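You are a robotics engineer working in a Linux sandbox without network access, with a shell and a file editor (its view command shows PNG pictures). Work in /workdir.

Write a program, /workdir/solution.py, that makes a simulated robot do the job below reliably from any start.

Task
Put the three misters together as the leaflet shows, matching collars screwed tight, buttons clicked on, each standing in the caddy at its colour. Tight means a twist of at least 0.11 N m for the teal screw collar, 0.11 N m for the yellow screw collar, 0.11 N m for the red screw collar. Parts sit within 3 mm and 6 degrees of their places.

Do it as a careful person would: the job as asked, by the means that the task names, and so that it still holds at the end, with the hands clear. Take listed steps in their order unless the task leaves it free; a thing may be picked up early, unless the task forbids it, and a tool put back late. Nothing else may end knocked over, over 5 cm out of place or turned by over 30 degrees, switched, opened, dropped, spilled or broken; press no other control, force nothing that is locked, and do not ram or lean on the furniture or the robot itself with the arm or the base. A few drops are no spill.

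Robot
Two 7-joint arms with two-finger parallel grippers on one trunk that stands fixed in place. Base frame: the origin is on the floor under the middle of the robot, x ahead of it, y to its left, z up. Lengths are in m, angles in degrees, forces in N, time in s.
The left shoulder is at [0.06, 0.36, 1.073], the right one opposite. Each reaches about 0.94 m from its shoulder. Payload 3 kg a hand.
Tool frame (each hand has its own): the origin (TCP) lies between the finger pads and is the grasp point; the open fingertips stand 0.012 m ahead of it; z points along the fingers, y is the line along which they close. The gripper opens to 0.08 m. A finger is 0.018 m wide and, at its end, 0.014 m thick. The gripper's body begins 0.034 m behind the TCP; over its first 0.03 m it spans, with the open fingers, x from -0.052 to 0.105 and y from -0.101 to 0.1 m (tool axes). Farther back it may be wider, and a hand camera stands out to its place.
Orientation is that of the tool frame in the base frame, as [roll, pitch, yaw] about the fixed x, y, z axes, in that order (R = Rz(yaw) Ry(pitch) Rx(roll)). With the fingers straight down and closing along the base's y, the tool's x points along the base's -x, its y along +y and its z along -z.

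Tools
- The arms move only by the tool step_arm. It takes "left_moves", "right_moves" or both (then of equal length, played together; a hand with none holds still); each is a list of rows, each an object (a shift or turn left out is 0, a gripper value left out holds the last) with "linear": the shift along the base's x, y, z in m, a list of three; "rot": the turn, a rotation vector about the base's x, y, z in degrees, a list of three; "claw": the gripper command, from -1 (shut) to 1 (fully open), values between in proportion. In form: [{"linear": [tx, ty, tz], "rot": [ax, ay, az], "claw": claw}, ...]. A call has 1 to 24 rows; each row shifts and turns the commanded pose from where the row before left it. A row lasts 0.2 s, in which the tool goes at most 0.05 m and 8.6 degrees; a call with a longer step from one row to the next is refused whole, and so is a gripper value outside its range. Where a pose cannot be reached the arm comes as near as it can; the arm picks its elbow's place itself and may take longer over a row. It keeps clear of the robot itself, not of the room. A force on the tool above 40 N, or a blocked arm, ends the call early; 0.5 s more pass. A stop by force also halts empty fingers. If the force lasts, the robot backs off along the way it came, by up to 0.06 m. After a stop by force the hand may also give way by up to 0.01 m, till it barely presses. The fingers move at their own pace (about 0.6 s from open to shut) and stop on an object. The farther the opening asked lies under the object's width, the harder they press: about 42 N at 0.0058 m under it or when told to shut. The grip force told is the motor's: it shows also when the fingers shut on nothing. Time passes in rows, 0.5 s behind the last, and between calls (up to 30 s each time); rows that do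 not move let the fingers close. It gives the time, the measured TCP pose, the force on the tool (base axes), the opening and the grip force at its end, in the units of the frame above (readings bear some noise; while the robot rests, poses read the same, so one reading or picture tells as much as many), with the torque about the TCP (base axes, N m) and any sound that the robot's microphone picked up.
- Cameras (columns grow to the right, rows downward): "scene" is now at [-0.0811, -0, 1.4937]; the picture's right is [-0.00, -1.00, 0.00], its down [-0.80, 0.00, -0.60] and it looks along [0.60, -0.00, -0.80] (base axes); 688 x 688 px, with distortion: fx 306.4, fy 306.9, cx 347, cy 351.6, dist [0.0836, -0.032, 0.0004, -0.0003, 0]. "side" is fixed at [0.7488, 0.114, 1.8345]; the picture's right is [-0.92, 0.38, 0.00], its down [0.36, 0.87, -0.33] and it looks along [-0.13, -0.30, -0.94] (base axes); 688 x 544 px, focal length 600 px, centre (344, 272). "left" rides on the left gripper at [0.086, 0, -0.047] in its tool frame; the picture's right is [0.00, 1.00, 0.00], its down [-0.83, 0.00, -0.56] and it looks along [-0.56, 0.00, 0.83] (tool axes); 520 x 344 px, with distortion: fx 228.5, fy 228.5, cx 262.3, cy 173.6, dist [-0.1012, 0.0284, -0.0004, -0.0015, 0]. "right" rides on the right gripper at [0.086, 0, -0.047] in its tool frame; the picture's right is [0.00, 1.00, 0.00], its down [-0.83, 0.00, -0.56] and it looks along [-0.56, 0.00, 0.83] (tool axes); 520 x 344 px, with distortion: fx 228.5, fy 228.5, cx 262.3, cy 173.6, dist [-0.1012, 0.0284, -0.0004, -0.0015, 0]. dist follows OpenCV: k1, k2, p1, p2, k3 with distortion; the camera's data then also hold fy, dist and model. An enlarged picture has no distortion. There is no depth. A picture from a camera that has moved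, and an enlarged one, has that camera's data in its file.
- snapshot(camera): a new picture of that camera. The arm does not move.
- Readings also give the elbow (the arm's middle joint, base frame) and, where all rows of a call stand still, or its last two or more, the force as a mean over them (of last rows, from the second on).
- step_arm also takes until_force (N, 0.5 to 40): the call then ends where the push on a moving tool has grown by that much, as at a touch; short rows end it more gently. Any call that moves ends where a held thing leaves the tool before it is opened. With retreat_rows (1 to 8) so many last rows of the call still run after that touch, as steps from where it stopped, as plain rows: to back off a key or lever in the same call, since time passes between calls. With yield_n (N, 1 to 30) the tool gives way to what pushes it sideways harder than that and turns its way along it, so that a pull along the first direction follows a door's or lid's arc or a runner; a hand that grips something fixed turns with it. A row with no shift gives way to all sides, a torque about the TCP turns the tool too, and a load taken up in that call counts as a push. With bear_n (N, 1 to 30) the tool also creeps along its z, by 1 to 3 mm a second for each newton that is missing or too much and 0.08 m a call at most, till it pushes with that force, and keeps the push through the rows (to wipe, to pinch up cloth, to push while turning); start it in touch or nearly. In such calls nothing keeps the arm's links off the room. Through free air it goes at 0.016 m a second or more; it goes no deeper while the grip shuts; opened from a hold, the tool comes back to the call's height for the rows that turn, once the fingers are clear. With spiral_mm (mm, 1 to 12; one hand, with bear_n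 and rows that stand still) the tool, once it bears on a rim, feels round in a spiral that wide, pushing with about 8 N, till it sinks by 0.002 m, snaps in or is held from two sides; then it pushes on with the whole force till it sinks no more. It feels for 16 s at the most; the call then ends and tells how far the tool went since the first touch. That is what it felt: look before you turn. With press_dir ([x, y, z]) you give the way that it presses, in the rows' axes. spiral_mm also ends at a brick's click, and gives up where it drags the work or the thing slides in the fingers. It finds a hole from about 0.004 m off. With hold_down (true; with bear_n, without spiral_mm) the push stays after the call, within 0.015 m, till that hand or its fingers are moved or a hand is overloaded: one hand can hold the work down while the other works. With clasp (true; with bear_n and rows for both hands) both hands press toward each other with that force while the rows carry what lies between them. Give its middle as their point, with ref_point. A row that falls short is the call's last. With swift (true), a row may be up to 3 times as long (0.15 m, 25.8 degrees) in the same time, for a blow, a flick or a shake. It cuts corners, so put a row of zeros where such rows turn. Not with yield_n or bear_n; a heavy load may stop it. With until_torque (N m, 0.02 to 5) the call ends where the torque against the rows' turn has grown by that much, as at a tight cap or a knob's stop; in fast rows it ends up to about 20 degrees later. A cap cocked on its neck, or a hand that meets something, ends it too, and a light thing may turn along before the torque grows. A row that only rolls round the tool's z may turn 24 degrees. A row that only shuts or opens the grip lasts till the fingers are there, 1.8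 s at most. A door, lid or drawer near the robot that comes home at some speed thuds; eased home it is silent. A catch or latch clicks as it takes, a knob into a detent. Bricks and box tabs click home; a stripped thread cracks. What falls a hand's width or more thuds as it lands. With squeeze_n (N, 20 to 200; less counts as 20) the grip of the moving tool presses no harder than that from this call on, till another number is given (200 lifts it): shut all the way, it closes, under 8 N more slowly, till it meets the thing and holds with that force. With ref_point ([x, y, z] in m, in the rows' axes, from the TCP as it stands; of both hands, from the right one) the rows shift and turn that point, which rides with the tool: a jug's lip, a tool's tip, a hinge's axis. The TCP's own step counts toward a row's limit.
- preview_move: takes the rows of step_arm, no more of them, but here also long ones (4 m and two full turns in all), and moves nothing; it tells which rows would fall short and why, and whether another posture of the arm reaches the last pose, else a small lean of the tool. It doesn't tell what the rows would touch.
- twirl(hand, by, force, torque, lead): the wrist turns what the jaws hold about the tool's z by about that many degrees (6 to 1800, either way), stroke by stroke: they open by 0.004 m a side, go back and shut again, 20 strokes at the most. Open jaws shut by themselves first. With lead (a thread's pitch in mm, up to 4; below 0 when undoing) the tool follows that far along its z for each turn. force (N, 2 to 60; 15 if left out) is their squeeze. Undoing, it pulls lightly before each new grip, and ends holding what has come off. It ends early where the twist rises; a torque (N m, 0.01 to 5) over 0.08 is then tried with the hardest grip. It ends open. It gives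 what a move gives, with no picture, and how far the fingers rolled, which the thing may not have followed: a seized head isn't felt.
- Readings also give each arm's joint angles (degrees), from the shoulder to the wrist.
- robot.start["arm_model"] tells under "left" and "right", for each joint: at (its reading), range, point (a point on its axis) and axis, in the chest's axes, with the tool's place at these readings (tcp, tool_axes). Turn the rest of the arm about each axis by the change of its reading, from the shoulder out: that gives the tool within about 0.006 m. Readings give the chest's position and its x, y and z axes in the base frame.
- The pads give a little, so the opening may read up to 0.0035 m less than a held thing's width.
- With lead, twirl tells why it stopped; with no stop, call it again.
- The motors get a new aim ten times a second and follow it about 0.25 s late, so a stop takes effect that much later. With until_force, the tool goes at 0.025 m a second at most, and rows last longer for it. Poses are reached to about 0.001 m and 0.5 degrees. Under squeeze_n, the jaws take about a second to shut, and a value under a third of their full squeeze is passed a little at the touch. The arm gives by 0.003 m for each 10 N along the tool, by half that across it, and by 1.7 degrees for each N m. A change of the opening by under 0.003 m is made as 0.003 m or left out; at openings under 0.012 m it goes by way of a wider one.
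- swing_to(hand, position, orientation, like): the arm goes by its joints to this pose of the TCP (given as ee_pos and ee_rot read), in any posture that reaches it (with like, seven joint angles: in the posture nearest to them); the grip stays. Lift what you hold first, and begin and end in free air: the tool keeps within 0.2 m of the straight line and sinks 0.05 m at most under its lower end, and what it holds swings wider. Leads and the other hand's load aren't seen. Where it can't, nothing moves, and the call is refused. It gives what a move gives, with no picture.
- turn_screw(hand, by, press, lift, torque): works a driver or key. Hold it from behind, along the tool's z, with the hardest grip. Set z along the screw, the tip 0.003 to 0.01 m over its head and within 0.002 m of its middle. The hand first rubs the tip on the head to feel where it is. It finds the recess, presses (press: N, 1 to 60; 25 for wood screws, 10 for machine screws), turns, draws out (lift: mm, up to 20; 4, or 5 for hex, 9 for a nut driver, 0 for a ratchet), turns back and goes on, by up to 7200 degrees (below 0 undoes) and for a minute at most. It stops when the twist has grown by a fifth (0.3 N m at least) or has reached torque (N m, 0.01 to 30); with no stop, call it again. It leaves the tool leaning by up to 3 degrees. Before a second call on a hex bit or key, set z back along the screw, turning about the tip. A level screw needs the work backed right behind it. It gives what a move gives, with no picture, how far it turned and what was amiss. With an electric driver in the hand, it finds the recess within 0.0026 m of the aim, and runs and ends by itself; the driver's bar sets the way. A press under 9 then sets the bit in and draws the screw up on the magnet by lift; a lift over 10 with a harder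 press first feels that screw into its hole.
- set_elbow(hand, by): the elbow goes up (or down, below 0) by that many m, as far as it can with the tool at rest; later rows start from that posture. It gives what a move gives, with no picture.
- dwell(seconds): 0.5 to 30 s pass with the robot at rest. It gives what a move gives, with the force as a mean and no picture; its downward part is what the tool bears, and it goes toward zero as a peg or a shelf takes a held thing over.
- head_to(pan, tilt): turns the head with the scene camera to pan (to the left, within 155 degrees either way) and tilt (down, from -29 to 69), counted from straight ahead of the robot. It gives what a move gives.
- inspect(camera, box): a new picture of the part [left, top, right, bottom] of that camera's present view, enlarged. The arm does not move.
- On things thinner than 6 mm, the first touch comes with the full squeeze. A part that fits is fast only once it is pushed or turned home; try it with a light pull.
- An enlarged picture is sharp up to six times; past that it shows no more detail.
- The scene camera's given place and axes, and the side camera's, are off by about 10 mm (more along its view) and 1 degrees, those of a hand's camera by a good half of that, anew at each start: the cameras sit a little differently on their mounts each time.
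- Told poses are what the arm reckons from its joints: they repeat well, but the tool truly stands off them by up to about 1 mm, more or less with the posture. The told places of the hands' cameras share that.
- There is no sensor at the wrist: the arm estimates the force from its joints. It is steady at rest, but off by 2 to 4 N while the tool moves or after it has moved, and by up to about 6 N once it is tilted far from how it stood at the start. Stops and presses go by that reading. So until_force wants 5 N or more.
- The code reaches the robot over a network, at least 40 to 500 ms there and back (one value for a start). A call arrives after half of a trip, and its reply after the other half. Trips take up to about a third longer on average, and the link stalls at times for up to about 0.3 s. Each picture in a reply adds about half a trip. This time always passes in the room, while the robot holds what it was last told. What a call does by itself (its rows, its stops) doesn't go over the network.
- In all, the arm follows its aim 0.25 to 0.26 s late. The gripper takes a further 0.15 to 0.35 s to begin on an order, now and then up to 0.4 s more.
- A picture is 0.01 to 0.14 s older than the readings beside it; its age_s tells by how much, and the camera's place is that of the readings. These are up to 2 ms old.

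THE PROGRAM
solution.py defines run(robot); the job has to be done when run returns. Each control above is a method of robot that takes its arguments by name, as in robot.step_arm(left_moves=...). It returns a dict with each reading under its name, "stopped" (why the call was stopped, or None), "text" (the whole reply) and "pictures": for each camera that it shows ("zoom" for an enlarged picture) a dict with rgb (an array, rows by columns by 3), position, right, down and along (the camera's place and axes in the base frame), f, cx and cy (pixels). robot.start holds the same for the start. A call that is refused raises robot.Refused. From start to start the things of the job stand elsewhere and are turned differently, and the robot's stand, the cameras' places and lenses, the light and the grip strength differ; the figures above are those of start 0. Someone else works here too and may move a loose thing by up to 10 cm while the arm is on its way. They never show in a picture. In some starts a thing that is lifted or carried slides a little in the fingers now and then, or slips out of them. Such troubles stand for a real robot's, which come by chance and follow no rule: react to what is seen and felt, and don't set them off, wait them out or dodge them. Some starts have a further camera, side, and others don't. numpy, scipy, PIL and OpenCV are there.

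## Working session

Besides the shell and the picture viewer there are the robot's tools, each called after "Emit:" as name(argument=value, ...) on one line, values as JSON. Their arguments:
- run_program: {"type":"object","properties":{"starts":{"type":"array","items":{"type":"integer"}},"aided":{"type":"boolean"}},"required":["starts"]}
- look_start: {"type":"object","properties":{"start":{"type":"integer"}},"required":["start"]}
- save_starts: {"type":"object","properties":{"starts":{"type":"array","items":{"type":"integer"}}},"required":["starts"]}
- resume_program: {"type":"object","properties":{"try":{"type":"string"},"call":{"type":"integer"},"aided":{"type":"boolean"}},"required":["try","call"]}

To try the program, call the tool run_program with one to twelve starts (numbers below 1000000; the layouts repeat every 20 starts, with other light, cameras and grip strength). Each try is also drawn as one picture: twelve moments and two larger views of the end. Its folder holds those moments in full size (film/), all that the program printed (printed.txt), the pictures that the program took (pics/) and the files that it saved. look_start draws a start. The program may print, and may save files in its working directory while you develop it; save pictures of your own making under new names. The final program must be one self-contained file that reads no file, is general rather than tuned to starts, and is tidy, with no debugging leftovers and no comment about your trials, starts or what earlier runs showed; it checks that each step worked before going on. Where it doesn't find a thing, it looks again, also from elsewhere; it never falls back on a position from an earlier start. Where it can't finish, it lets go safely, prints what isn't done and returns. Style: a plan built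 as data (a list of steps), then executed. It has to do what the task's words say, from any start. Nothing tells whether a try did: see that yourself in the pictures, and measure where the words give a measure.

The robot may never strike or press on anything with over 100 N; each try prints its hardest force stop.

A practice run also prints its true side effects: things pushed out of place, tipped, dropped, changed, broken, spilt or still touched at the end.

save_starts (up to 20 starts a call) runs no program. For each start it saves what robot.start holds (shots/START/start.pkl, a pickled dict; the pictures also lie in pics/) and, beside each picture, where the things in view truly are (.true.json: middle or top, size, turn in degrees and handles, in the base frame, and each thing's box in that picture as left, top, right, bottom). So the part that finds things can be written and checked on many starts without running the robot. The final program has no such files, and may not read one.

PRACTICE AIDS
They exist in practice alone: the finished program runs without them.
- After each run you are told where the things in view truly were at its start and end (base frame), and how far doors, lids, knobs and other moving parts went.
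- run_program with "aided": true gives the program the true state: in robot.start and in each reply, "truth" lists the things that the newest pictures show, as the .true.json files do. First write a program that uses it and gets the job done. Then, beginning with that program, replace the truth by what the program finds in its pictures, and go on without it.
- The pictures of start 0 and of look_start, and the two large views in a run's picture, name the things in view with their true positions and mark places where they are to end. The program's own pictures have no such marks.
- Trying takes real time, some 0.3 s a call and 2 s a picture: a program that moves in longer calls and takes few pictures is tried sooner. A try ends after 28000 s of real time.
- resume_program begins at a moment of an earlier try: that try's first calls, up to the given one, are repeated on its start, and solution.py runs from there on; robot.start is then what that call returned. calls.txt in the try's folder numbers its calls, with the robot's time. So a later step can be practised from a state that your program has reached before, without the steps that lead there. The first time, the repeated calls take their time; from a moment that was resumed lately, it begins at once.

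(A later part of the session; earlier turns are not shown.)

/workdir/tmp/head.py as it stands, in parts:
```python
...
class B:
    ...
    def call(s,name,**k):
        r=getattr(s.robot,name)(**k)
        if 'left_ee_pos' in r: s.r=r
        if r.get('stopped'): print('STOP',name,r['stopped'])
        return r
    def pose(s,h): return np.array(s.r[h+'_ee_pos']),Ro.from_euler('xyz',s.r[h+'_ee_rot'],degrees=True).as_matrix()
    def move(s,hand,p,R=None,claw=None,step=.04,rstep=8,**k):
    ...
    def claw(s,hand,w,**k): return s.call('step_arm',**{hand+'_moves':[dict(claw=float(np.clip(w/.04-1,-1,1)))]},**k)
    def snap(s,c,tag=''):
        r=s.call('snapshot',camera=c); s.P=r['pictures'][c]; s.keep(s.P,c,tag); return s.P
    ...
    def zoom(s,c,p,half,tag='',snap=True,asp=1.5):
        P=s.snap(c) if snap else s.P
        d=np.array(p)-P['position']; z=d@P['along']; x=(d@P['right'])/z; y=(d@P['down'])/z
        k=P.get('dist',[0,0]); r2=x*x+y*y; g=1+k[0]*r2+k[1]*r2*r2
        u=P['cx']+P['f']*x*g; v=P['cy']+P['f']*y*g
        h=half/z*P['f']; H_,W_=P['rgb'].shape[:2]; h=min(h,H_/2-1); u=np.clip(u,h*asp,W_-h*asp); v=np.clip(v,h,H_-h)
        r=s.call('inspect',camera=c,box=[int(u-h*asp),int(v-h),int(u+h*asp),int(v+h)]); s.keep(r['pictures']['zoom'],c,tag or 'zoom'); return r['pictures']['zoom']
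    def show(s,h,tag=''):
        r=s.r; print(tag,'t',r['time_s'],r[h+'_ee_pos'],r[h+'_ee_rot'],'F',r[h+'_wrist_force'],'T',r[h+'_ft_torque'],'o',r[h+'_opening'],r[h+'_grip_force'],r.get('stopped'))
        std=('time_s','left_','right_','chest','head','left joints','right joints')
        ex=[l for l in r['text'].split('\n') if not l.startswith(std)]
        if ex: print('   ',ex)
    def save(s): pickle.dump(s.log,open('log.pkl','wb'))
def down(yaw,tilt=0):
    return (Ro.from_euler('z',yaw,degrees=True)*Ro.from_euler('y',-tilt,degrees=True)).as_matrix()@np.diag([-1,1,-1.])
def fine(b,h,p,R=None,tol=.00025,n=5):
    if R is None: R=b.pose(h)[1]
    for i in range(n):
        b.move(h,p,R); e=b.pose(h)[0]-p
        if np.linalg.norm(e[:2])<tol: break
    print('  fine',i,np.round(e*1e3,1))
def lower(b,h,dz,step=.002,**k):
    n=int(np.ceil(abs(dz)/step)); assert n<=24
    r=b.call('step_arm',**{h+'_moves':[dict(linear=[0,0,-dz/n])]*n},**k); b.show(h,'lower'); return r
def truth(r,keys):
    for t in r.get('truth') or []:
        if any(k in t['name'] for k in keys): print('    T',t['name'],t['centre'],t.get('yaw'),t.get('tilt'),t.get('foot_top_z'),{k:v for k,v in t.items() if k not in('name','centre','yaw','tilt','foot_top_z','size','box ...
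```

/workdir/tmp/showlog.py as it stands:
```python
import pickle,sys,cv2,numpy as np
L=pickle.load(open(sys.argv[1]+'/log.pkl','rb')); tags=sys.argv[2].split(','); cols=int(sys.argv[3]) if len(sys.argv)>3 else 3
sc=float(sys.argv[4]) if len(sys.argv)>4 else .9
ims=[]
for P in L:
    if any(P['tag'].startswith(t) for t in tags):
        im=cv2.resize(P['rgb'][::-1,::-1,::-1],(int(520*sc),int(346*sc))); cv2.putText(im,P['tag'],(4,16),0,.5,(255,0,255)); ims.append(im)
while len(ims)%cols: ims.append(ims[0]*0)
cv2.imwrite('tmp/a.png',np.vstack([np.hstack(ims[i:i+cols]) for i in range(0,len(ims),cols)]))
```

```bash
cd /workdir; tail -3 runs/009_start0/calls.txt; cat tmp/head.py > solution.py; cat >> solution.py <<'E'
def run(robot):
    b=B(robot); h='right'; H=np.array([.5657,.1155])
    def watch(z,half,keys):
        b.zoom('left',[*H,z],half,'watch'); truth(b.r,keys)
    def pick(c,z,R,w,up):
        b.move(h,[*c,1.0],R,claw=w/.04-1); b.move(h,[*c,z+.02],R); fine(b,h,np.r_[c,z],R)
        b.claw(h,0,squeeze_n=20); b.show(h,'grip'); b.move(h,[*c,up],R,step=.02)
    R=down(36)
    b.move(h,[*H,1.0],R)
    pick([.6868,-.088],.814,R,.05,1.0)
    b.zoom(h,b.pose(h)[0]-[0,0,.005],.025,'held')
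    b.move(h,[*H,1.0],R); b.move(h,[*H,.955],R); fine(b,h,np.r_[H,.95],R); watch(.92,.03,['teal']); b.zoom(h,[*H,.93],.03,'own')
    lower(b,h,.045,until_force=6); watch(.91,.03,['teal'])
    r=b.call('twirl',hand=h,by=180,force=15,lead=3); b.show(h,'twirl'); watch(.91,.03,['teal'])
    r=b.call('twirl',hand=h,by=360,force=15,lead=3); b.show(h,'twirl'); watch(.91,.03,['teal'])
    b.save()
E
```

```text
118 142.2 s twirl
119 142.4 s snapshot
120 142.7 s inspect
```

Emit:
resume_program(try="009_start0", call=120, aided=true)

```text
start 0: the program ran to its end; ended at 221 s after 31 calls; force stops 0; side effects: none; picture: runs/010_start0/film.png
truly, at the start (base frame, m): wooden caddy middle [0.599, 0.058, 0.816], turned -54.0 degrees; teal mister bottle middle [0.613, -0.099, 0.849], turned 159.0 degrees; spray pump middle [0.456, 0.138, 0.867], turned -45.0 degrees; yellow mister bottle middle [0.708, -0.079, 0.849], turned 116.0 degrees; spray pump middle [0.488, 0.17, 0.867], turned -45.0 degrees; red mister bottle middle [0.639, -0.196, 0.849], turned 98.0 degrees; spray pump middle [0.52, 0.202, 0.867], turned -45.0 degrees; teal screw collar middle [0.762, -0.031, 0.808], turned -20.0 degrees; spray button middle [0.521, -0.072, 0.807], turned -177.0 degrees; yellow screw collar middle [0.728, -0.299, 0.808], turned -101.0 degrees; spray button middle [0.444, 0.037, 0.807], turned 100.0 degrees; red screw collar middle [0.81, -0.081, 0.808], turned -57.0 degrees; spray button middle [0.582, -0.047, 0.807], turned -78.0 degrees; drying stand middle [0.488, 0.17, 0.85], turned 45.0 degrees; pail's wire loop middle [0.645, 0.352, 0.898], turned to -0.0 degrees (shut 0.0, open 85.0); wide wash brush middle [0.672, 0.467, 0.901], turned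 -55.0 degrees
truly, at the end (base frame, m): wooden caddy middle [0.6, 0.061, 0.816], turned -52.0 degrees; teal mister bottle middle [0.567, 0.116, 0.857], turned -41.0 degrees; spray pump middle [0.567, 0.116, 0.874], turned 66.0 degrees; yellow mister bottle middle [0.606, 0.067, 0.857], turned 117.0 degrees; spray pump middle [0.488, 0.17, 0.867], turned -45.0 degrees; red mister bottle middle [0.646, 0.014, 0.857], turned 99.0 degrees; spray pump middle [0.52, 0.202, 0.867], turned -45.0 degrees; teal screw collar middle [0.567, 0.116, 0.909], turned 172.0 degrees; spray button middle [0.521, -0.072, 0.807], turned -177.0 degrees; yellow screw collar middle [0.728, -0.299, 0.808], turned -101.0 degrees; spray button middle [0.444, 0.037, 0.807], turned 100.0 degrees; red screw collar middle [0.81, -0.081, 0.808], turned -57.0 degrees; spray button middle [0.582, -0.047, 0.807], turned -78.0 degrees; drying stand middle [0.488, 0.17, 0.85], turned 45.0 degrees; pail's wire loop middle [0.645, 0.352, 0.898], turned to -0.0 degrees (shut 0.0, open 85.0); wide wash brush middle [0.672, 0.467, 0.901], turned -55.0 degrees
truly, parts that move: pail's wire loop turns from 0 (shut) to 85 (open) degrees: -0 at the start, -0 to -0 on the way, -0 at the end
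  fine 3 [ 0.   0.2 -0.5]
grip t 154.1 [0.6876, -0.088, 0.8141] [-179.6, -0.2, -144.2] F [1.6, -1.5, 1.2] T [0.33, 0.25, -0.23] o 0.0286 16.7 None
  fine 4 [ 0.2 -0.4  1.1]
    T teal mister bottle [0.566, 0.118, 0.857] 160.0 0 [0.808, 0.907] {}
    T teal screw collar [0.566, 0.114, 0.945] -17.0 0 [0.937, 0.954] {}
STOP step_arm stopped in row 17 (right hand): the force on the tool changed by as much as was asked; the commanded pose now lies on the row's line, as far along as the tool got
lower t 169.8 [0.566, 0.1152, 0.9227] [180.0, -0.2, -144.0] F [-0.7, -1.5, 0.7] T [0.22, -0.01, -0.08] o 0.0286 16.3 stopped in row 17 (right hand): the force on the tool changed by as much as was asked; the commanded pose now lies on the row's line, as far along as the tool got
    ["stopped in row 17 (right hand): the force on the tool changed by as much as was asked; the commanded pose now lies on the row's line, as far along as the tool got"]
    T teal mister bottle [0.566, 0.118, 0.857] 160.0 0 [0.808, 0.907] {}
    T teal screw collar [0.566, 0.115, 0.917] -17.0 0 [0.909, 0.926] {}
twirl t 188.9 [0.5651, 0.1155, 0.9229] [179.6, -0.1, -144.3] F [0.7, -0.8, 1.0] T [0.25, 0.01, -0.35] o 0.0438 0.2 None
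    ['fingers rolled: 180.0', 'strokes: 3']
    T teal mister bottle [0.567, 0.118, 0.857] 158.0 0 [0.808, 0.907] {}
    T teal screw collar [0.568, 0.118, 0.916] 171.0 13 [0.905, 0.928] {}
twirl t 220.0 [0.5651, 0.1156, 0.9231] [179.5, -0.1, -144.6] F [1.2, -0.2, 0.6] T [0.07, 0.06, -0.19] o 0.0438 0.0 None
    ['fingers rolled: 360.0', 'strokes: 4']
    T teal mister bottle [0.567, 0.116, 0.857] -41.0 0 [0.808, 0.907] {}
    T teal screw collar [0.567, 0.116, 0.909] 172.0 0 [0.9, 0.917] {}
```

```bash
cd /workdir; tail -2 runs/010_start0/calls.txt; python3 tmp/showlog.py runs/010_start0 watch,held,own 3 0.8; cat tmp/head.py > solution.py; cat >> solution.py <<'E'
def run(robot):
    b=B(robot); h='right'; H=np.array([.567,.116])
    def watch(z,half,keys):
        b.snap('left'); truth(b.r,keys)
    R=down(100)
    b.move(h,[*H,.925],R); fine(b,h,np.r_[H,.9145],R)
    for N in (8,15,25):
        b.claw(h,0,squeeze_n=200); b.show(h,'grip')
        b.call('step_arm',right_moves=[{}]*8,bear_n=N); b.show(h,'bear')
        for k in range(3):
            b.call('step_arm',right_moves=[dict(rot=[0,0,-8])]*6,bear_n=N); b.show(h,'turn'); watch(.91,.03,['teal'])
        b.claw(h,.04); b.move(h,[*H,b.pose(h)[0][2]],R); b.show(h,'back')
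    b.zoom('left',[*H,.91],.03,'watch')
    b.save()
E
```

```text
150 220.2 s snapshot
151 220.5 s inspect
```

View /workdir/tmp/a.png

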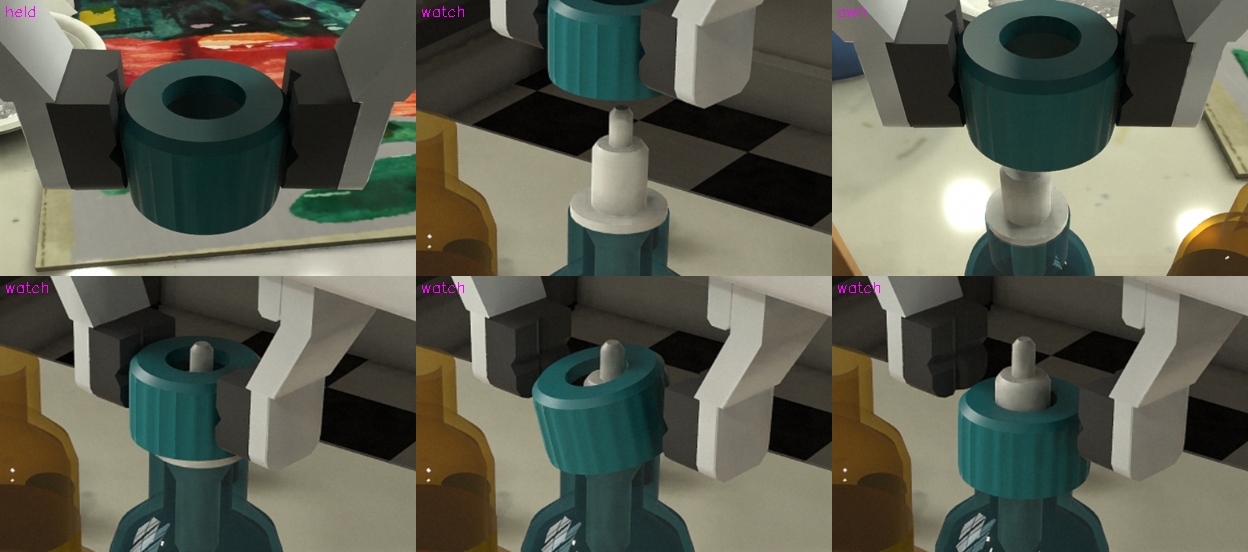

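Emit:
resume_program(try="010_start0", call=151, aided=true)

```text
start 0: the program ran to its end; ended at 275 s after 35 calls; force stops 0; side effects: ms pump0 is still touched; picture: runs/011_start0/film.png
truly, at the start (base frame, m): wooden caddy middle [0.599, 0.058, 0.816], turned -54.0 degrees; teal mister bottle middle [0.613, -0.099, 0.849], turned 159.0 degrees; spray pump middle [0.456, 0.138, 0.867], turned -45.0 degrees; yellow mister bottle middle [0.708, -0.079, 0.849], turned 116.0 degrees; spray pump middle [0.488, 0.17, 0.867], turned -45.0 degrees; red mister bottle middle [0.639, -0.196, 0.849], turned 98.0 degrees; spray pump middle [0.52, 0.202, 0.867], turned -45.0 degrees; teal screw collar middle [0.762, -0.031, 0.808], turned -20.0 degrees; spray button middle [0.521, -0.072, 0.807], turned -177.0 degrees; yellow screw collar middle [0.728, -0.299, 0.808], turned -101.0 degrees; spray button middle [0.444, 0.037, 0.807], turned 100.0 degrees; red screw collar middle [0.81, -0.081, 0.808], turned -57.0 degrees; spray button middle [0.582, -0.047, 0.807], turned -78.0 degrees; drying stand middle [0.488, 0.17, 0.85], turned 45.0 degrees; pail's wire loop middle [0.645, 0.352, 0.898], turned to -0.0 degrees (shut 0.0, open 85.0); wide wash brush middle [0.672, 0.467, 0.901], turned -55.0 degrees
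truly, at the end (base frame, m): wooden caddy middle [0.601, 0.062, 0.816], turned -52.0 degrees; teal mister bottle middle [0.566, 0.117, 0.857], turned -156.0 degrees; spray pump middle [0.566, 0.116, 0.874], turned 41.0 degrees; yellow mister bottle middle [0.607, 0.067, 0.857], turned 117.0 degrees; spray pump middle [0.488, 0.17, 0.867], turned -45.0 degrees; red mister bottle middle [0.647, 0.014, 0.857], turned 98.0 degrees; spray pump middle [0.52, 0.202, 0.867], turned -45.0 degrees; teal screw collar middle [0.567, 0.116, 0.906], turned 127.0 degrees; spray button middle [0.521, -0.072, 0.807], turned -177.0 degrees; yellow screw collar middle [0.728, -0.299, 0.808], turned -101.0 degrees; spray button middle [0.444, 0.037, 0.807], turned 100.0 degrees; red screw collar middle [0.81, -0.081, 0.808], turned -57.0 degrees; spray button middle [0.582, -0.047, 0.807], turned -78.0 degrees; drying stand middle [0.488, 0.17, 0.85], turned 45.0 degrees; pail's wire loop middle [0.645, 0.352, 0.898], turned to -0.0 degrees (shut 0.0, open 85.0); wide wash brush middle [0.672, 0.467, 0.901], turned -55.0 degrees
truly, parts that move: pail's wire loop turns from 0 (shut) to 85 (open) degrees: -0 at the start, -0 to -0 on the way, -0 at the end
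] {}
    T teal screw collar [0.568, 0.117, 0.908] 29.0 1 [0.899, 0.917] {}
back t 241.7 [0.5673, 0.1163, 0.9087] [-179.9, 0.0, -80.3] F [0.2, -1.1, 0.1] T [0.14, -0.06, -0.22] o 0.0396 0.1 None
grip t 243.0 [0.5672, 0.1161, 0.9086] [-179.9, -0.1, -80.1] F [0.1, -1.0, 0.0] T [0.13, -0.04, -0.2] o 0.0279 42.1 None
bear t 245.3 [0.5674, 0.1167, 0.9083] [-179.9, 0.1, -80.1] F [-2.8, -4.0, 15.8] T [0.15, 0.21, -0.2] o 0.0279 42.0 None
turn t 247.2 [0.5669, 0.1172, 0.9079] [-179.8, 0.5, -128.0] F [-4.1, -3.5, 14.5] T [0.2, 0.13, -0.27] o 0.0279 42.2 None
    T teal mister bottle [0.568, 0.118, 0.857] -45.0 1 [0.808, 0.907] {}
    T teal screw collar [0.568, 0.118, 0.907] -20.0 1 [0.899, 0.916] {}
turn t 249.3 [0.5669, 0.1176, 0.9075] [180.0, 0.5, -176.0] F [-4.1, -2.4, 14.7] T [0.1, 0.01, -0.17] o 0.0279 42.1 None
    T teal mister bottle [0.568, 0.118, 0.857] -45.0 1 [0.808, 0.907] {}
    T teal screw collar [0.569, 0.117, 0.907] -68.0 1 [0.898, 0.916] {}
turn t 251.5 [0.567, 0.1181, 0.9072] [-179.8, 0.3, 135.8] F [-2.6, -1.9, 13.1] T [-0.11, 0.02, -0.17] o 0.0279 42.5 None
    T teal mister bottle [0.568, 0.117, 0.858] -46.0 1 [0.808, 0.908] {}
    T teal screw collar [0.569, 0.117, 0.907] -116.0 1 [0.898, 0.916] {}
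back t 258.0 [0.5671, 0.1148, 0.8995] [180.0, -0.3, -79.6] F [-0.1, -1.7, 0.1] T [0.27, -0.05, -0.12] o 0.0398 0.1 None
grip t 259.2 [0.567, 0.1149, 0.9001] [179.9, -0.2, -79.8] F [0.5, -2.0, 2.5] T [0.4, 0.07, -0.23] o 0.0282 41.6 None
bear t 261.5 [0.5677, 0.1161, 0.8999] [-180.0, -0.1, -79.8] F [-2.9, -6.4, 25.4] T [0.28, 0.27, -0.24] o 0.0282 42.1 None
turn t 263.4 [0.5659, 0.1168, 0.9] [179.7, 0.4, -127.6] F [-7.2, -4.1, 24.3] T [0.37, 0.35, -0.12] o 0.0284 41.9 None
    T teal mister bottle [0.568, 0.119, 0.857] -87.0 1 [0.808, 0.907] {}
    T teal screw collar [0.568, 0.12, 0.906] -164.0 1 [0.898, 0.915] {}
turn t 265.6 [0.5662, 0.1177, 0.9] [179.5, 0.2, -175.3] F [-6.1, -1.1, 23.7] T [0.32, 0.0, -0.03] o 0.0284 41.9 None
    T teal mister bottle [0.569, 0.118, 0.858] -134.0 2 [0.807, 0.908] {}
    T teal screw collar [0.57, 0.118, 0.907] 148.0 2 [0.898, 0.916] {}
turn t 267.8 [0.5666, 0.1187, 0.9002] [179.6, 0.0, 136.6] F [-3.7, 1.4, 22.9] T [-0.08, -0.04, -0.06] o 0.0284 41.8 None
    T teal mister bottle [0.569, 0.117, 0.858] 178.0 2 [0.807, 0.908] {}
    T teal screw collar [0.57, 0.116, 0.907] 100.0 2 [0.898, 0.916] {}
back t 274.4 [0.5678, 0.1155, 0.896] [-179.3, 0.1, -80.7] F [-0.6, 0.5, 17.2] T [0.15, -0.1, -0.23] o 0.0403 0.0 None
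```

```bash
cd /workdir; head -16 runs/011_start0/printed.txt | cut -c1-170; grep -n "" runs/011_start0/calls.txt | sed -n 150,180p | tr '\n' ';'
```

```text
  fine 1 [-0.1 -0.1  0.4]
grip t 226.8 [0.5669, 0.116, 0.9148] [-179.9, -0.1, -79.9] F [0.4, -0.7, 0.3] T [0.15, 0.1, -0.3] o 0.0277 41.6 None
bear t 229.1 [0.5674, 0.1171, 0.9148] [-180.0, -0.2, -79.9] F [-1.9, -2.9, 9.5] T [0.0, 0.24, -0.33] o 0.0277 41.8 None
turn t 231.0 [0.567, 0.1171, 0.9144] [180.0, 0.0, -127.6] F [-1.0, -1.2, 7.7] T [0.29, 0.06, -0.36] o 0.0277 42.0 None
    T teal mister bottle [0.568, 0.118, 0.857] -44.0 0 [0.808, 0.907] {}
    T teal screw collar [0.568, 0.117, 0.908] 125.0 0 [0.9, 0.917] {}
turn t 233.2 [0.5667, 0.1173, 0.9139] [180.0, 0.2, -175.6] F [-0.2, -0.3, 7.4] T [0.24, 0.05, -0.22] o 0.0275 41.8 None
    T teal mister bottle [0.567, 0.118, 0.857] -44.0 0 [0.808, 0.907] {}
    T teal screw collar [0.568, 0.117, 0.908] 77.0 0 [0.899, 0.917] {}
turn t 235.3 [0.5669, 0.117, 0.9136] [179.8, -0.2, 136.3] F [1.1, -0.9, 7.9] T [0.13, 0.27, -0.32] o 0.0275 42.0 None
    T teal mister bottle [0.568, 0.117, 0.858] -45.0 1 [0.808, 0.907] {}
    T teal screw collar [0.568, 0.117, 0.908] 29.0 1 [0.899, 0.917] {}
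back t 241.7 [0.5673, 0.1163, 0.9087] [-179.9, 0.0, -80.3] F [0.2, -1.1, 0.1] T [0.14, -0.06, -0.22] o 0.0396 0.1 None
grip t 243.0 [0.5672, 0.1161, 0.9086] [-179.9, -0.1, -80.1] F [0.1, -1.0, 0.0] T [0.13, -0.04, -0.2] o 0.0279 42.1 None
bear t 245.3 [0.5674, 0.1167, 0.9083] [-179.9, 0.1, -80.1] F [-2.8, -4.0, 15.8] T [0.15, 0.21, -0.2] o 0.0279 42.0 None
turn t 247.2 [0.5669, 0.1172, 0.9079] [-179.8, 0.5, -128.0] F [-4.1, -3.5, 14.5] T [0.2, 0.13, -0.27] o 0.0279 42.2 None
150:150 220.2 s snapshot;151:151 220.5 s inspect;152:152 223.1 s step_arm;153:153 224.2 s step_arm;154:154 225.0 s step_arm;155:155 226.8 s step_arm;156:156 229.1 s step_arm;157:157 231.0 s step_arm;158:158 231.2 s snapshot;159:159 233.2 s step_arm;160:160 233.3 s snapshot;161:161 235.3 s step_arm;162:162 235.5 s snapshot;163:163 237.3 s step_arm;164:164 241.7 s step_arm;165:165 243.0 s step_arm;166:166 245.3 s step_arm;167:167 247.2 s step_arm;168:168 247.3 s snapshot;169:169 249.3 s step_arm;170:170 249.5 s snapshot;171:171 251.5 s step_arm;172:172 251.7 s snapshot;173:173 253.5 s step_arm;174:174 258.0 s step_arm;175:175 259.2 s step_arm;176:176 261.5 s step_arm;177:177 263.4 s step_arm;178:178 263.6 s snapshot;179:179 265.6 s step_arm;180:180 265.8 s snapshot;
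```

```bash
cd /workdir; cat tmp/head.py > solution.py; cat >> solution.py <<'E'
def run(robot):
    b=B(robot); h='right'; H=np.array([.5675,.117])
    def line(tag):
        T={t['name']:t for t in b.r.get('truth') or []}; r=b.r
        c,o=T.get('teal screw collar',{}),T.get('teal mister bottle',{})
        print(tag,r[h+'_ee_pos'][2],r[h+'_ee_rot'][2],'F',r[h+'_wrist_force'],'Tz',r[h+'_ft_torque'][2],'col',c.get('yaw'),c.get('foot_top_z'),'bot',o.get('yaw'),'rel',(c.get('yaw',0)-o.get('yaw',0))%360,(r['stopped'] or '')[:70],[l for l in r['text'].split('\n') if 'sound' in l])
    b.snap('left')
    def back():
        b.call('step_arm',right_moves=[{}]*3,bear_n=1); line('unload')
        b.claw(h,.04); line('open')
        b.move(h,[*H,.913],down(20)); b.move(h,[*H,.913],down(100)); fine(b,h,np.r_[H,.913],down(100),n=2)
    b.move(h,[*H,.913],down(20)); b.move(h,[*H,.913],down(100)); fine(b,h,np.r_[H,.913],down(100),n=2)
    for s in range(4):
        b.claw(h,0,squeeze_n=200); line('grip')
        b.call('step_arm',right_moves=[{}]*6,bear_n=20); line('bear')
        for k in range(8):
            b.call('step_arm',right_moves=[dict(rot=[0,0,-6])]*3,bear_n=20); line('turn')
        back()
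    b.zoom('left',[*H,.91],.03,'watch')
    b.save()
E
```

```text
(no output)
```

Emit:
resume_program(try="011_start0", call=163, aided=true)

```text
start 0: the program ran to its end; ended at 336 s after 71 calls; force stops 0; side effects: none; picture: runs/012_start0/film.png
truly, at the start (base frame, m): wooden caddy middle [0.599, 0.058, 0.816], turned -54.0 degrees; teal mister bottle middle [0.613, -0.099, 0.849], turned 159.0 degrees; spray pump middle [0.456, 0.138, 0.867], turned -45.0 degrees; yellow mister bottle middle [0.708, -0.079, 0.849], turned 116.0 degrees; spray pump middle [0.488, 0.17, 0.867], turned -45.0 degrees; red mister bottle middle [0.639, -0.196, 0.849], turned 98.0 degrees; spray pump middle [0.52, 0.202, 0.867], turned -45.0 degrees; teal screw collar middle [0.762, -0.031, 0.808], turned -20.0 degrees; spray button middle [0.521, -0.072, 0.807], turned -177.0 degrees; yellow screw collar middle [0.728, -0.299, 0.808], turned -101.0 degrees; spray button middle [0.444, 0.037, 0.807], turned 100.0 degrees; red screw collar middle [0.81, -0.081, 0.808], turned -57.0 degrees; spray button middle [0.582, -0.047, 0.807], turned -78.0 degrees; drying stand middle [0.488, 0.17, 0.85], turned 45.0 degrees; pail's wire loop middle [0.645, 0.352, 0.898], turned to -0.0 degrees (shut 0.0, open 85.0); wide wash brush middle [0.672, 0.467, 0.901], turned -55.0 degrees
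truly, at the end (base frame, m): wooden caddy middle [0.601, 0.062, 0.816], turned -52.0 degrees; teal mister bottle middle [0.568, 0.117, 0.857], turned -99.0 degrees; spray pump middle [0.568, 0.117, 0.874], turned -1.0 degrees; yellow mister bottle middle [0.607, 0.067, 0.857], turned 117.0 degrees; spray pump middle [0.488, 0.17, 0.867], turned -45.0 degrees; red mister bottle middle [0.647, 0.015, 0.857], turned 98.0 degrees; spray pump middle [0.52, 0.202, 0.867], turned -45.0 degrees; teal screw collar middle [0.568, 0.117, 0.903], turned 172.0 degrees; spray button middle [0.521, -0.072, 0.807], turned -177.0 degrees; yellow screw collar middle [0.728, -0.299, 0.808], turned -101.0 degrees; spray button middle [0.444, 0.037, 0.807], turned 100.0 degrees; red screw collar middle [0.81, -0.081, 0.808], turned -57.0 degrees; spray button middle [0.582, -0.047, 0.807], turned -78.0 degrees; drying stand middle [0.488, 0.17, 0.85], turned 45.0 degrees; pail's wire loop middle [0.645, 0.352, 0.898], turned to -0.0 degrees (shut 0.0, open 85.0); wide wash brush middle [0.672, 0.467, 0.901], turned -55.0 degrees
truly, parts that move: pail's wire loop turns from 0 (shut) to 85 (open) degrees: -0 at the start, -0 to -0 on the way, -0 at the end
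ot -47.0 rel 146.0  []
open 0.9104 135.9 F [0.6, -1.3, 1.7] Tz -0.2 col 98.0 [0.897, 0.914] bot -47.0 rel 145.0  []
  fine 1 [ 0.5 -0.4 -0.2]
grip 0.9127 -79.7 F [1.4, -0.5, 1.2] Tz -0.28 col 98.0 [0.897, 0.914] bot -47.0 rel 145.0  []
bear 0.9124 -79.7 F [-1.7, -2.8, 19.2] Tz -0.15 col 98.0 [0.896, 0.914] bot -47.0 rel 145.0  []
turn 0.9122 -97.9 F [-3.4, -4.5, 21.2] Tz -0.19 col 80.0 [0.896, 0.914] bot -48.0 rel 128.0  []
turn 0.912 -115.8 F [-1.5, -2.4, 19.5] Tz -0.33 col 62.0 [0.896, 0.914] bot -48.0 rel 110.0  []
turn 0.9118 -133.7 F [-1.3, -2.9, 20.0] Tz -0.48 col 44.0 [0.896, 0.914] bot -48.0 rel 92.0  []
turn 0.9115 -151.5 F [-4.0, -3.9, 19.8] Tz -0.26 col 26.0 [0.896, 0.913] bot -48.0 rel 74.0  []
turn 0.9114 -169.6 F [-1.2, -3.7, 20.1] Tz -0.21 col 8.0 [0.896, 0.913] bot -48.0 rel 56.0  []
turn 0.9109 172.3 F [-1.4, -4.3, 20.1] Tz -0.21 col -10.0 [0.896, 0.913] bot -49.0 rel 39.0  []
turn 0.9108 154.4 F [-2.6, -3.1, 17.3] Tz -0.2 col -28.0 [0.895, 0.913] bot -49.0 rel 21.0  []
turn 0.9105 136.2 F [-2.6, -4.6, 20.7] Tz -0.22 col -46.0 [0.895, 0.913] bot -49.0 rel 3.0  []
unload 0.9111 136.2 F [1.2, -2.3, 3.1] Tz -0.15 col -46.0 [0.896, 0.913] bot -49.0 rel 3.0  []
open 0.9097 136.2 F [1.8, -2.3, 1.1] Tz -0.22 col -46.0 [0.896, 0.913] bot -49.0 rel 3.0  []
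  fine 1 [ 0.1 -0.3  0. ]
grip 0.9129 -80.2 F [1.0, -0.7, 1.7] Tz -0.4 col -46.0 [0.896, 0.913] bot -49.0 rel 3.0  []
bear 0.9127 -80.1 F [-1.1, -2.8, 19.4] Tz -0.33 col -46.0 [0.895, 0.913] bot -49.0 rel 3.0  []
turn 0.9125 -97.9 F [-3.4, -2.3, 19.4] Tz -0.26 col -64.0 [0.895, 0.913] bot -49.0 rel 345.0  []
turn 0.9126 -116.0 F [-2.1, -2.9, 17.9] Tz -0.44 col -82.0 [0.895, 0.913] bot -49.0 rel 327.0  []
turn 0.9121 -134.1 F [-0.6, -3.5, 18.1] Tz -0.17 col -100.0 [0.895, 0.912] bot -49.0 rel 309.0  []
turn 0.9119 -152.0 F [-3.2, -2.0, 19.4] Tz -0.24 col -118.0 [0.895, 0.912] bot -49.0 rel 291.0  []
turn 0.9118 -169.9 F [-2.0, -2.8, 18.4] Tz -0.27 col -136.0 [0.895, 0.912] bot -50.0 rel 274.0  []
turn 0.9117 172.2 F [-2.6, -3.6, 20.6] Tz -0.08 col -153.0 [0.895, 0.912] bot -65.0 rel 272.0  []
turn 0.9115 154.4 F [-3.9, -1.2, 21.4] Tz 0.01 col -170.0 [0.895, 0.912] bot -81.0 rel 271.0  []
turn 0.9114 136.3 F [-1.9, -0.6, 20.3] Tz -0.14 col 172.0 [0.895, 0.912] bot -99.0 rel 271.0  []
unload 0.9118 136.1 F [1.2, -0.1, 2.5] Tz -0.16 col 172.0 [0.895, 0.912] bot -99.0 rel 271.0  []
open 0.9105 136.1 F [0.3, -1.7, 1.4] Tz -0.05 col 172.0 [0.895, 0.912] bot -99.0 rel 271.0  []
  fine 1 [-1.  -0.5 -0.1]
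```

```bash
cd /workdir; cat runs/012_start0/printed.txt | head -40
```

```text
  fine 1 [-0.1 -0.5  0.2]
grip 0.9132 -79.8 F [-0.7, -0.3, -0.4] Tz -0.29 col 29.0 [0.899, 0.916] bot -45.0 rel 74.0  []
bear 0.9128 -79.8 F [-4.2, -4.2, 20.4] Tz -0.19 col 28.0 [0.899, 0.916] bot -45.0 rel 73.0  []
turn 0.9126 -98.2 F [-3.9, -2.8, 20.0] Tz -0.17 col 10.0 [0.899, 0.916] bot -45.0 rel 55.0  []
turn 0.9125 -115.9 F [-1.5, -5.7, 18.5] Tz -0.18 col -8.0 [0.899, 0.916] bot -45.0 rel 37.0  []
turn 0.9124 -133.9 F [-2.8, -2.7, 18.4] Tz -0.21 col -26.0 [0.898, 0.916] bot -45.0 rel 19.0  []
turn 0.9121 -152.0 F [-4.0, -3.9, 21.8] Tz -0.26 col -44.0 [0.898, 0.916] bot -45.0 rel 1.0  []
turn 0.9119 -170.0 F [-1.0, -3.8, 14.9] Tz -0.25 col -62.0 [0.898, 0.916] bot -46.0 rel 344.0  []
turn 0.9117 172.0 F [-4.0, -4.2, 20.4] Tz -0.16 col -80.0 [0.898, 0.916] bot -46.0 rel 326.0  []
turn 0.9115 154.0 F [-3.2, -3.5, 19.7] Tz -0.41 col -98.0 [0.898, 0.916] bot -46.0 rel 308.0  []
turn 0.9113 136.0 F [-2.6, -3.5, 21.3] Tz -0.04 col -116.0 [0.897, 0.915] bot -46.0 rel 290.0  []
unload 0.912 136.1 F [0.8, -0.5, 3.6] Tz -0.07 col -116.0 [0.898, 0.916] bot -46.0 rel 290.0  []
open 0.9115 136.1 F [0.7, -1.9, 0.6] Tz -0.24 col -116.0 [0.898, 0.915] bot -45.0 rel 289.0  []
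  fine 1 [-1.  -0.2  0. ]
grip 0.9133 -79.7 F [0.4, -1.1, 1.4] Tz -0.25 col -116.0 [0.898, 0.915] bot -45.0 rel 289.0  []
bear 0.9129 -79.7 F [-3.1, -3.0, 18.1] Tz -0.23 col -116.0 [0.898, 0.915] bot -46.0 rel 290.0  []
turn 0.9126 -97.7 F [-2.7, -2.2, 18.0] Tz -0.25 col -134.0 [0.898, 0.915] bot -46.0 rel 272.0  []
turn 0.9125 -115.8 F [-3.7, -3.6, 19.5] Tz -0.12 col -152.0 [0.897, 0.915] bot -46.0 rel 254.0  []
turn 0.9121 -133.7 F [-2.5, -1.8, 18.4] Tz -0.17 col -171.0 [0.897, 0.915] bot -46.0 rel 235.0  []
turn 0.9119 -151.7 F [-2.2, -4.4, 20.2] Tz -0.23 col 171.0 [0.897, 0.914] bot -46.0 rel 217.0  []
turn 0.9118 -169.8 F [-3.2, -3.7, 17.6] Tz -0.19 col 153.0 [0.897, 0.914] bot -47.0 rel 200.0  []
turn 0.9116 172.4 F [-4.3, -3.1, 20.5] Tz -0.22 col 135.0 [0.897, 0.914] bot -47.0 rel 182.0  []
turn 0.9115 154.3 F [-2.0, -4.0, 17.2] Tz -0.32 col 117.0 [0.897, 0.914] bot -47.0 rel 164.0  []
turn 0.9112 136.4 F [-1.0, -3.4, 21.5] Tz -0.25 col 99.0 [0.896, 0.914] bot -47.0 rel 146.0  []
unload 0.9116 136.4 F [1.7, 0.7, 3.6] Tz -0.13 col 99.0 [0.897, 0.914] bot -47.0 rel 146.0  []
open 0.9104 135.9 F [0.6, -1.3, 1.7] Tz -0.2 col 98.0 [0.897, 0.914] bot -47.0 rel 145.0  []
  fine 1 [ 0.5 -0.4 -0.2]
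grip 0.9127 -79.7 F [1.4, -0.5, 1.2] Tz -0.28 col 98.0 [0.897, 0.914] bot -47.0 rel 145.0  []
bear 0.9124 -79.7 F [-1.7, -2.8, 19.2] Tz -0.15 col 98.0 [0.896, 0.914] bot -47.0 rel 145.0  []
turn 0.9122 -97.9 F [-3.4, -4.5, 21.2] Tz -0.19 col 80.0 [0.896, 0.914] bot -48.0 rel 128.0  []
turn 0.912 -115.8 F [-1.5, -2.4, 19.5] Tz -0.33 col 62.0 [0.896, 0.914] bot -48.0 rel 110.0  []
turn 0.9118 -133.7 F [-1.3, -2.9, 20.0] Tz -0.48 col 44.0 [0.896, 0.914] bot -48.0 rel 92.0  []
turn 0.9115 -151.5 F [-4.0, -3.9, 19.8] Tz -0.26 col 26.0 [0.896, 0.913] bot -48.0 rel 74.0  []
turn 0.9114 -169.6 F [-1.2, -3.7, 20.1] Tz -0.21 col 8.0 [0.896, 0.913] bot -48.0 rel 56.0  []
turn 0.9109 172.3 F [-1.4, -4.3, 20.1] Tz -0.21 col -10.0 [0.896, 0.913] bot -49.0 rel 39.0  []
turn 0.9108 154.4 F [-2.6, -3.1, 17.3] Tz -0.2 col -28.0 [0.895, 0.913] bot -49.0 rel 21.0  []
turn 0.9105 136.2 F [-2.6, -4.6, 20.7] Tz -0.22 col -46.0 [0.895, 0.913] bot -49.0 rel 3.0  []
unload 0.9111 136.2 F [1.2, -2.3, 3.1] Tz -0.15 col -46.0 [0.896, 0.913] bot -49.0 rel 3.0  []
open 0.9097 136.2 F [1.8, -2.3, 1.1] Tz -0.22 col -46.0 [0.896, 0.913] bot -49.0 rel 3.0  []
  fine 1 [ 0.1 -0.3  0. ]
```

```bash
cd /workdir; tail -1 runs/012_start0/calls.txt; cat tmp/head.py > solution.py; cat >> solution.py <<'E'
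def run(robot):
    b=B(robot); h='right'; H=np.array([.568,.117])
    def rel():
        T={t['name']:t for t in b.r.get('truth') or []}
        c,o=T.get('teal screw collar',{}),T.get('teal mister bottle',{})
        return (c.get('yaw',0)-o.get('yaw',0))%360
    b.snap('left')
    def back(y):
        b.call('step_arm',right_moves=[{}]*3,bear_n=1); b.claw(h,.04)
        b.move(h,[*H,.912],down(20)); b.move(h,[*H,.912],down(y)); fine(b,h,np.r_[H,.912],down(y),n=2)
    def sweep(tag,sg,**k):
        T=[];A=[];F=[];S=[]
        for i in range(16):
            r=b.call('step_arm',right_moves=[dict(rot=[0,0,sg*4.3])]*2,**k); T.append(r[h+'_ft_torque'][2]); A.append(rel()); F.append(r[h+'_wrist_force'][2]); S+=[l for l in r['text'].split('\n') if 'sound' in l]
        print(tag,'Tz %.3f sd %.3f'%(np.mean(T[2:]),np.std(T[2:])),'Fz %.1f'%np.mean(F),'rel %.2f'%np.mean(A[3:]),A[:3],A[-1],S)
        D=[]
        for i in range(4):
            r=b.call('dwell',seconds=2); D.append(r[h+'_ft_torque'][2])
        print('   dwell',D,r[h+'_wrist_force'])
    b.move(h,[*H,.912],down(100)); sweep('air cw',-1); sweep('air ccw',1)
    for N in (10,20,30):
        fine(b,h,np.r_[H,.912],down(100),n=2)
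        b.claw(h,0,squeeze_n=200); b.call('step_arm',right_moves=[{}]*6,bear_n=N); sweep('cw %d'%N,-1,bear_n=N); back(100); print('released rel',rel())
    print(b.call('dwell',seconds=1)['text'])
    for N in (8,14,20,26):
        back(-40)
        b.claw(h,0,squeeze_n=200); b.call('step_arm',right_moves=[{}]*6,bear_n=N); sweep('ccw %d'%N,1,bear_n=N)
        if rel()>290: break
    b.save()
E
```

```text
234 336.3 s inspect
```

Emit:
resume_program(try="012_start0", call=234, aided=true)

```text
start 0: the program ran to its end; ended at 686 s after 242 calls; force stops 0; side effects: ms teal collar is still touched; picture: runs/013_start0/film.png
truly, at the start (base frame, m): wooden caddy middle [0.599, 0.058, 0.816], turned -54.0 degrees; teal mister bottle middle [0.613, -0.099, 0.849], turned 159.0 degrees; spray pump middle [0.456, 0.138, 0.867], turned -45.0 degrees; yellow mister bottle middle [0.708, -0.079, 0.849], turned 116.0 degrees; spray pump middle [0.488, 0.17, 0.867], turned -45.0 degrees; red mister bottle middle [0.639, -0.196, 0.849], turned 98.0 degrees; spray pump middle [0.52, 0.202, 0.867], turned -45.0 degrees; teal screw collar middle [0.762, -0.031, 0.808], turned -20.0 degrees; spray button middle [0.521, -0.072, 0.807], turned -177.0 degrees; yellow screw collar middle [0.728, -0.299, 0.808], turned -101.0 degrees; spray button middle [0.444, 0.037, 0.807], turned 100.0 degrees; red screw collar middle [0.81, -0.081, 0.808], turned -57.0 degrees; spray button middle [0.582, -0.047, 0.807], turned -78.0 degrees; drying stand middle [0.488, 0.17, 0.85], turned 45.0 degrees; pail's wire loop middle [0.645, 0.352, 0.898], turned to -0.0 degrees (shut 0.0, open 85.0); wide wash brush middle [0.672, 0.467, 0.901], turned -55.0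 degrees
truly, at the end (base frame, m): wooden caddy middle [0.602, 0.062, 0.816], turned -53.0 degrees; teal mister bottle middle [0.57, 0.119, 0.857], turned -83.0 degrees; spray pump middle [0.57, 0.118, 0.874], turned 16.0 degrees; yellow mister bottle middle [0.608, 0.067, 0.857], turned 116.0 degrees; spray pump middle [0.488, 0.17, 0.867], turned -45.0 degrees; red mister bottle middle [0.648, 0.015, 0.857], turned 98.0 degrees; spray pump middle [0.52, 0.202, 0.867], turned -45.0 degrees; teal screw collar middle [0.57, 0.119, 0.904], turned -41.0 degrees; spray button middle [0.521, -0.072, 0.807], turned -177.0 degrees; yellow screw collar middle [0.728, -0.299, 0.808], turned -101.0 degrees; spray button middle [0.444, 0.037, 0.807], turned 100.0 degrees; red screw collar middle [0.81, -0.081, 0.808], turned -57.0 degrees; spray button middle [0.582, -0.047, 0.807], turned -78.0 degrees; drying stand middle [0.488, 0.17, 0.85], turned 45.0 degrees; pail's wire loop middle [0.645, 0.352, 0.898], turned to -0.0 degrees (shut 0.0, open 85.0); wide wash brush middle [0.672, 0.467, 0.901], turned -55.0 degrees
truly, parts that move: pail's wire loop turns from 0 (shut) to 85 (open) degrees: -0 at the start, -0 to -0 on the way, -0 at the end
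air cw Tz -0.194 sd 0.098 Fz 0.6 rel 271.00 [271.0, 271.0, 271.0] 271.0 []
   dwell [-0.08, -0.08, -0.08, -0.07] [-1.6, 0.0, 1.3]
air ccw Tz -0.200 sd 0.082 Fz 0.4 rel 271.00 [271.0, 271.0, 271.0] 271.0 []
   dwell [-0.2, -0.21, -0.21, -0.2] [0.7, -1.6, -0.6]
  fine 1 [-0.5  0.1  0. ]
cw 10 Tz -0.195 sd 0.060 Fz 9.9 rel 271.00 [271.0, 271.0, 271.0] 271.0 []
   dwell [-0.29, -0.28, -0.28, -0.28] [-0.3, -1.4, 10.5]
  fine 1 [0.1 0.5 1.1]
released rel 272.0
  fine 1 [-0.1 -0.3 -0.4]
cw 20 Tz -0.113 sd 0.079 Fz 20.0 rel 269.85 [271.0, 271.0, 270.0] 270.0 []
   dwell [-0.1, -0.1, -0.1, -0.1] [-2.9, -2.1, 21.9]
  fine 0 [0.  0.2 0.4]
released rel 269.0
  fine 0 [-0.1  0.1  0.2]
cw 30 Tz -0.101 sd 0.064 Fz 29.4 rel 268.00 [270.0, 270.0, 269.0] 267.0 []
   dwell [-0.29, -0.29, -0.3, -0.31] [-2.0, 1.3, 28.7]
  fine 1 [ 0.1  0.  -0.3]
released rel 267.0
time_s: 522.6
left_ee_pos: [0.6199, 0.3603, 1.0602]
left_ee_rot: [179.8, 20.2, 80.2]
left_wrist_force: [0.8, 1.1, -0.2]
left_mean force: [0.76, 1.07, -0.2]
left_ft_torque: [-0.11, 0.22, -0.06]
left_opening: 0.0801
left_grip_force: 0.1
left_joint angles: [5.3, 5.7, -11.5, 113.1, 22.2, 68.5, -115.6]
left_elbow: [0.1732, 0.366, 1.3791]
right_ee_pos: [0.5681, 0.117, 0.9117]
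right_ee_rot: [179.8, 0.1, -80.1]
right_wrist_force: [0.9, -0.3, -0.2]
right_mean force: [0.88, -0.63, -0.26]
right_ft_torque: [0.11, -0.01, -0.26]
right_opening: 0.0396
right_grip_force: 0.1
right_joint angles: [25.5, 37.9, 21.6, 90.4, -15.8, 54.8, -47.8]
right_elbow: [0.277, -0.223, 1.2749]
chest position: [-0.0001, -0.0001, 1.073]
chest axes: [[1.0, 0.0, 0.0], [0.0, 1.0, 0.0], [0.0, 0.0, 1.0]]
head pan, tilt: [0.0, 53.3]
  fine 1 [0.  0.3 0.4]
ccw 8 Tz -0.233 sd 0.070 Fz 8.4 rel 267.23 [267.0, 267.0, 268.0] 268.0 []
   dwell [-0.23, -0.22, -0.22, -0.22] [-1.7, -1.3, 8.9]
  fine 1 [ 0.  -0.3  0. ]
ccw 14 Tz -0.272 sd 0.083 Fz 14.3 rel 268.38 [268.0, 267.0, 268.0] 269.0 []
   dwell [-0.17, -0.16, -0.17, -0.15] [0.8, 1.2, 16.0]
  fine 1 [-0.9 -0.1  0.2]
ccw 20 Tz -0.285 sd 0.076 Fz 19.9 rel 270.54 [269.0, 269.0, 269.0] 272.0 []
   dwell [-0.14, -0.14, -0.15, -0.14] [-1.0, -0.8, 18.0]
  fine 0 [ 0.1 -0.1 -0.4]
ccw 26 Tz -0.249 sd 0.068 Fz 25.9 rel 185.46 [276.0, 285.0, 293.0] 42.0 []
   dwell [-0.25, -0.24, -0.25, -0.25] [-2.3, -0.7, 25.4]
```

```bash
cd /workdir; cat tmp/head.py > solution.py; cat >> solution.py <<'E'
def run(robot):
    b=B(robot); h='right'; H=np.array([.568,.117])
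    def rel():
        T={t['name']:t for t in b.r.get('truth') or []}
        c,o=T.get('teal screw collar',{}),T.get('teal mister bottle',{})
        return (c.get('yaw',0)-o.get('yaw',0))%360
    b.snap('left')
    def back(y):
        b.call('step_arm',right_moves=[{}]*3,bear_n=1); b.claw(h,.04)
        b.move(h,[*H,.912],down(20)); b.move(h,[*H,.912],down(y)); fine(b,h,np.r_[H,.912],down(y),n=2)
    def sweep(tag,sg,n=70,**k):
        T=[];A=[];F=[];S=[]
        for i in range(n):
            r=b.call('step_arm',right_moves=[dict(rot=[0,0,sg*2])],**k); T.append(r[h+'_ft_torque'][2]); A.append(rel()); F.append(r[h+'_wrist_force'][2]); S+=[l for l in r['text'].split('\n') if 'sound' in l]
        print(tag,'Tz %.3f sd %.3f'%(np.mean(T[3:]),np.std(T[3:])),'Fz %.1f'%np.mean(F),'rel',np.round(np.array(A).reshape(-1,10).mean(1),1),S)
    b.move(h,[*H,.912],down(100)); sweep('air cw',-1); sweep('air ccw',1)
    for N in (30,30):
        fine(b,h,np.r_[H,.912],down(100),n=2)
        b.claw(h,0,squeeze_n=200); b.call('step_arm',right_moves=[{}]*6,bear_n=N); sweep('cw %d'%N,-1,bear_n=N); back(100); print('released rel',rel())
    b.move(h,[*H,.912],down(30)); fine(b,h,np.r_[H,.912],down(30),n=2)
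    b.claw(h,0,squeeze_n=200); b.move(h,[*H,1.05],step=.02)
    b.move('left',[.55,.35,1.15],down(-70,30))
    Q=np.array([.55,-.05,1.15]); b.move(h,Q,down(30)); fine(b,h,Q,down(30))
    R=down(-70,90); G=Q-[0,0,.075]
    b.move('left',G-R[:,2]*.15,R); b.show('left'); print(b.r['left_joint angles'],b.r['left_elbow'])
    b.move('left',G-R[:,2]*.03,R); fine(b,'left',G-R[:,2]*.003,R); b.snap('left','watch'); b.snap('scene')
    b.claw('left',0); b.show('left'); b.show(h)
    for k in range(40):
        T=[];U=[];A=[];S=[]
        for i in range(12):
            r=b.call('step_arm',right_moves=[dict(rot=[0,0,-.25])],left_moves=[dict(linear=[0,0,.0002*(-1)**i])]); T.append(r[h+'_ft_torque'][2]); U.append(r['left_ft_torque'][2]); A.append(rel()); S+=[l for l in r['text'].split('\n') if 'sound' in l or 'crack' in l]
        print(k,r[h+'_ee_rot'][2],'Tz %.3f  left %.3f rel %.1f'%(np.mean(T),np.mean(U),np.mean(A)),r[h+'_wrist_force'],S)
        if S: break
    b.save()
E
```

```text
(no output)
```

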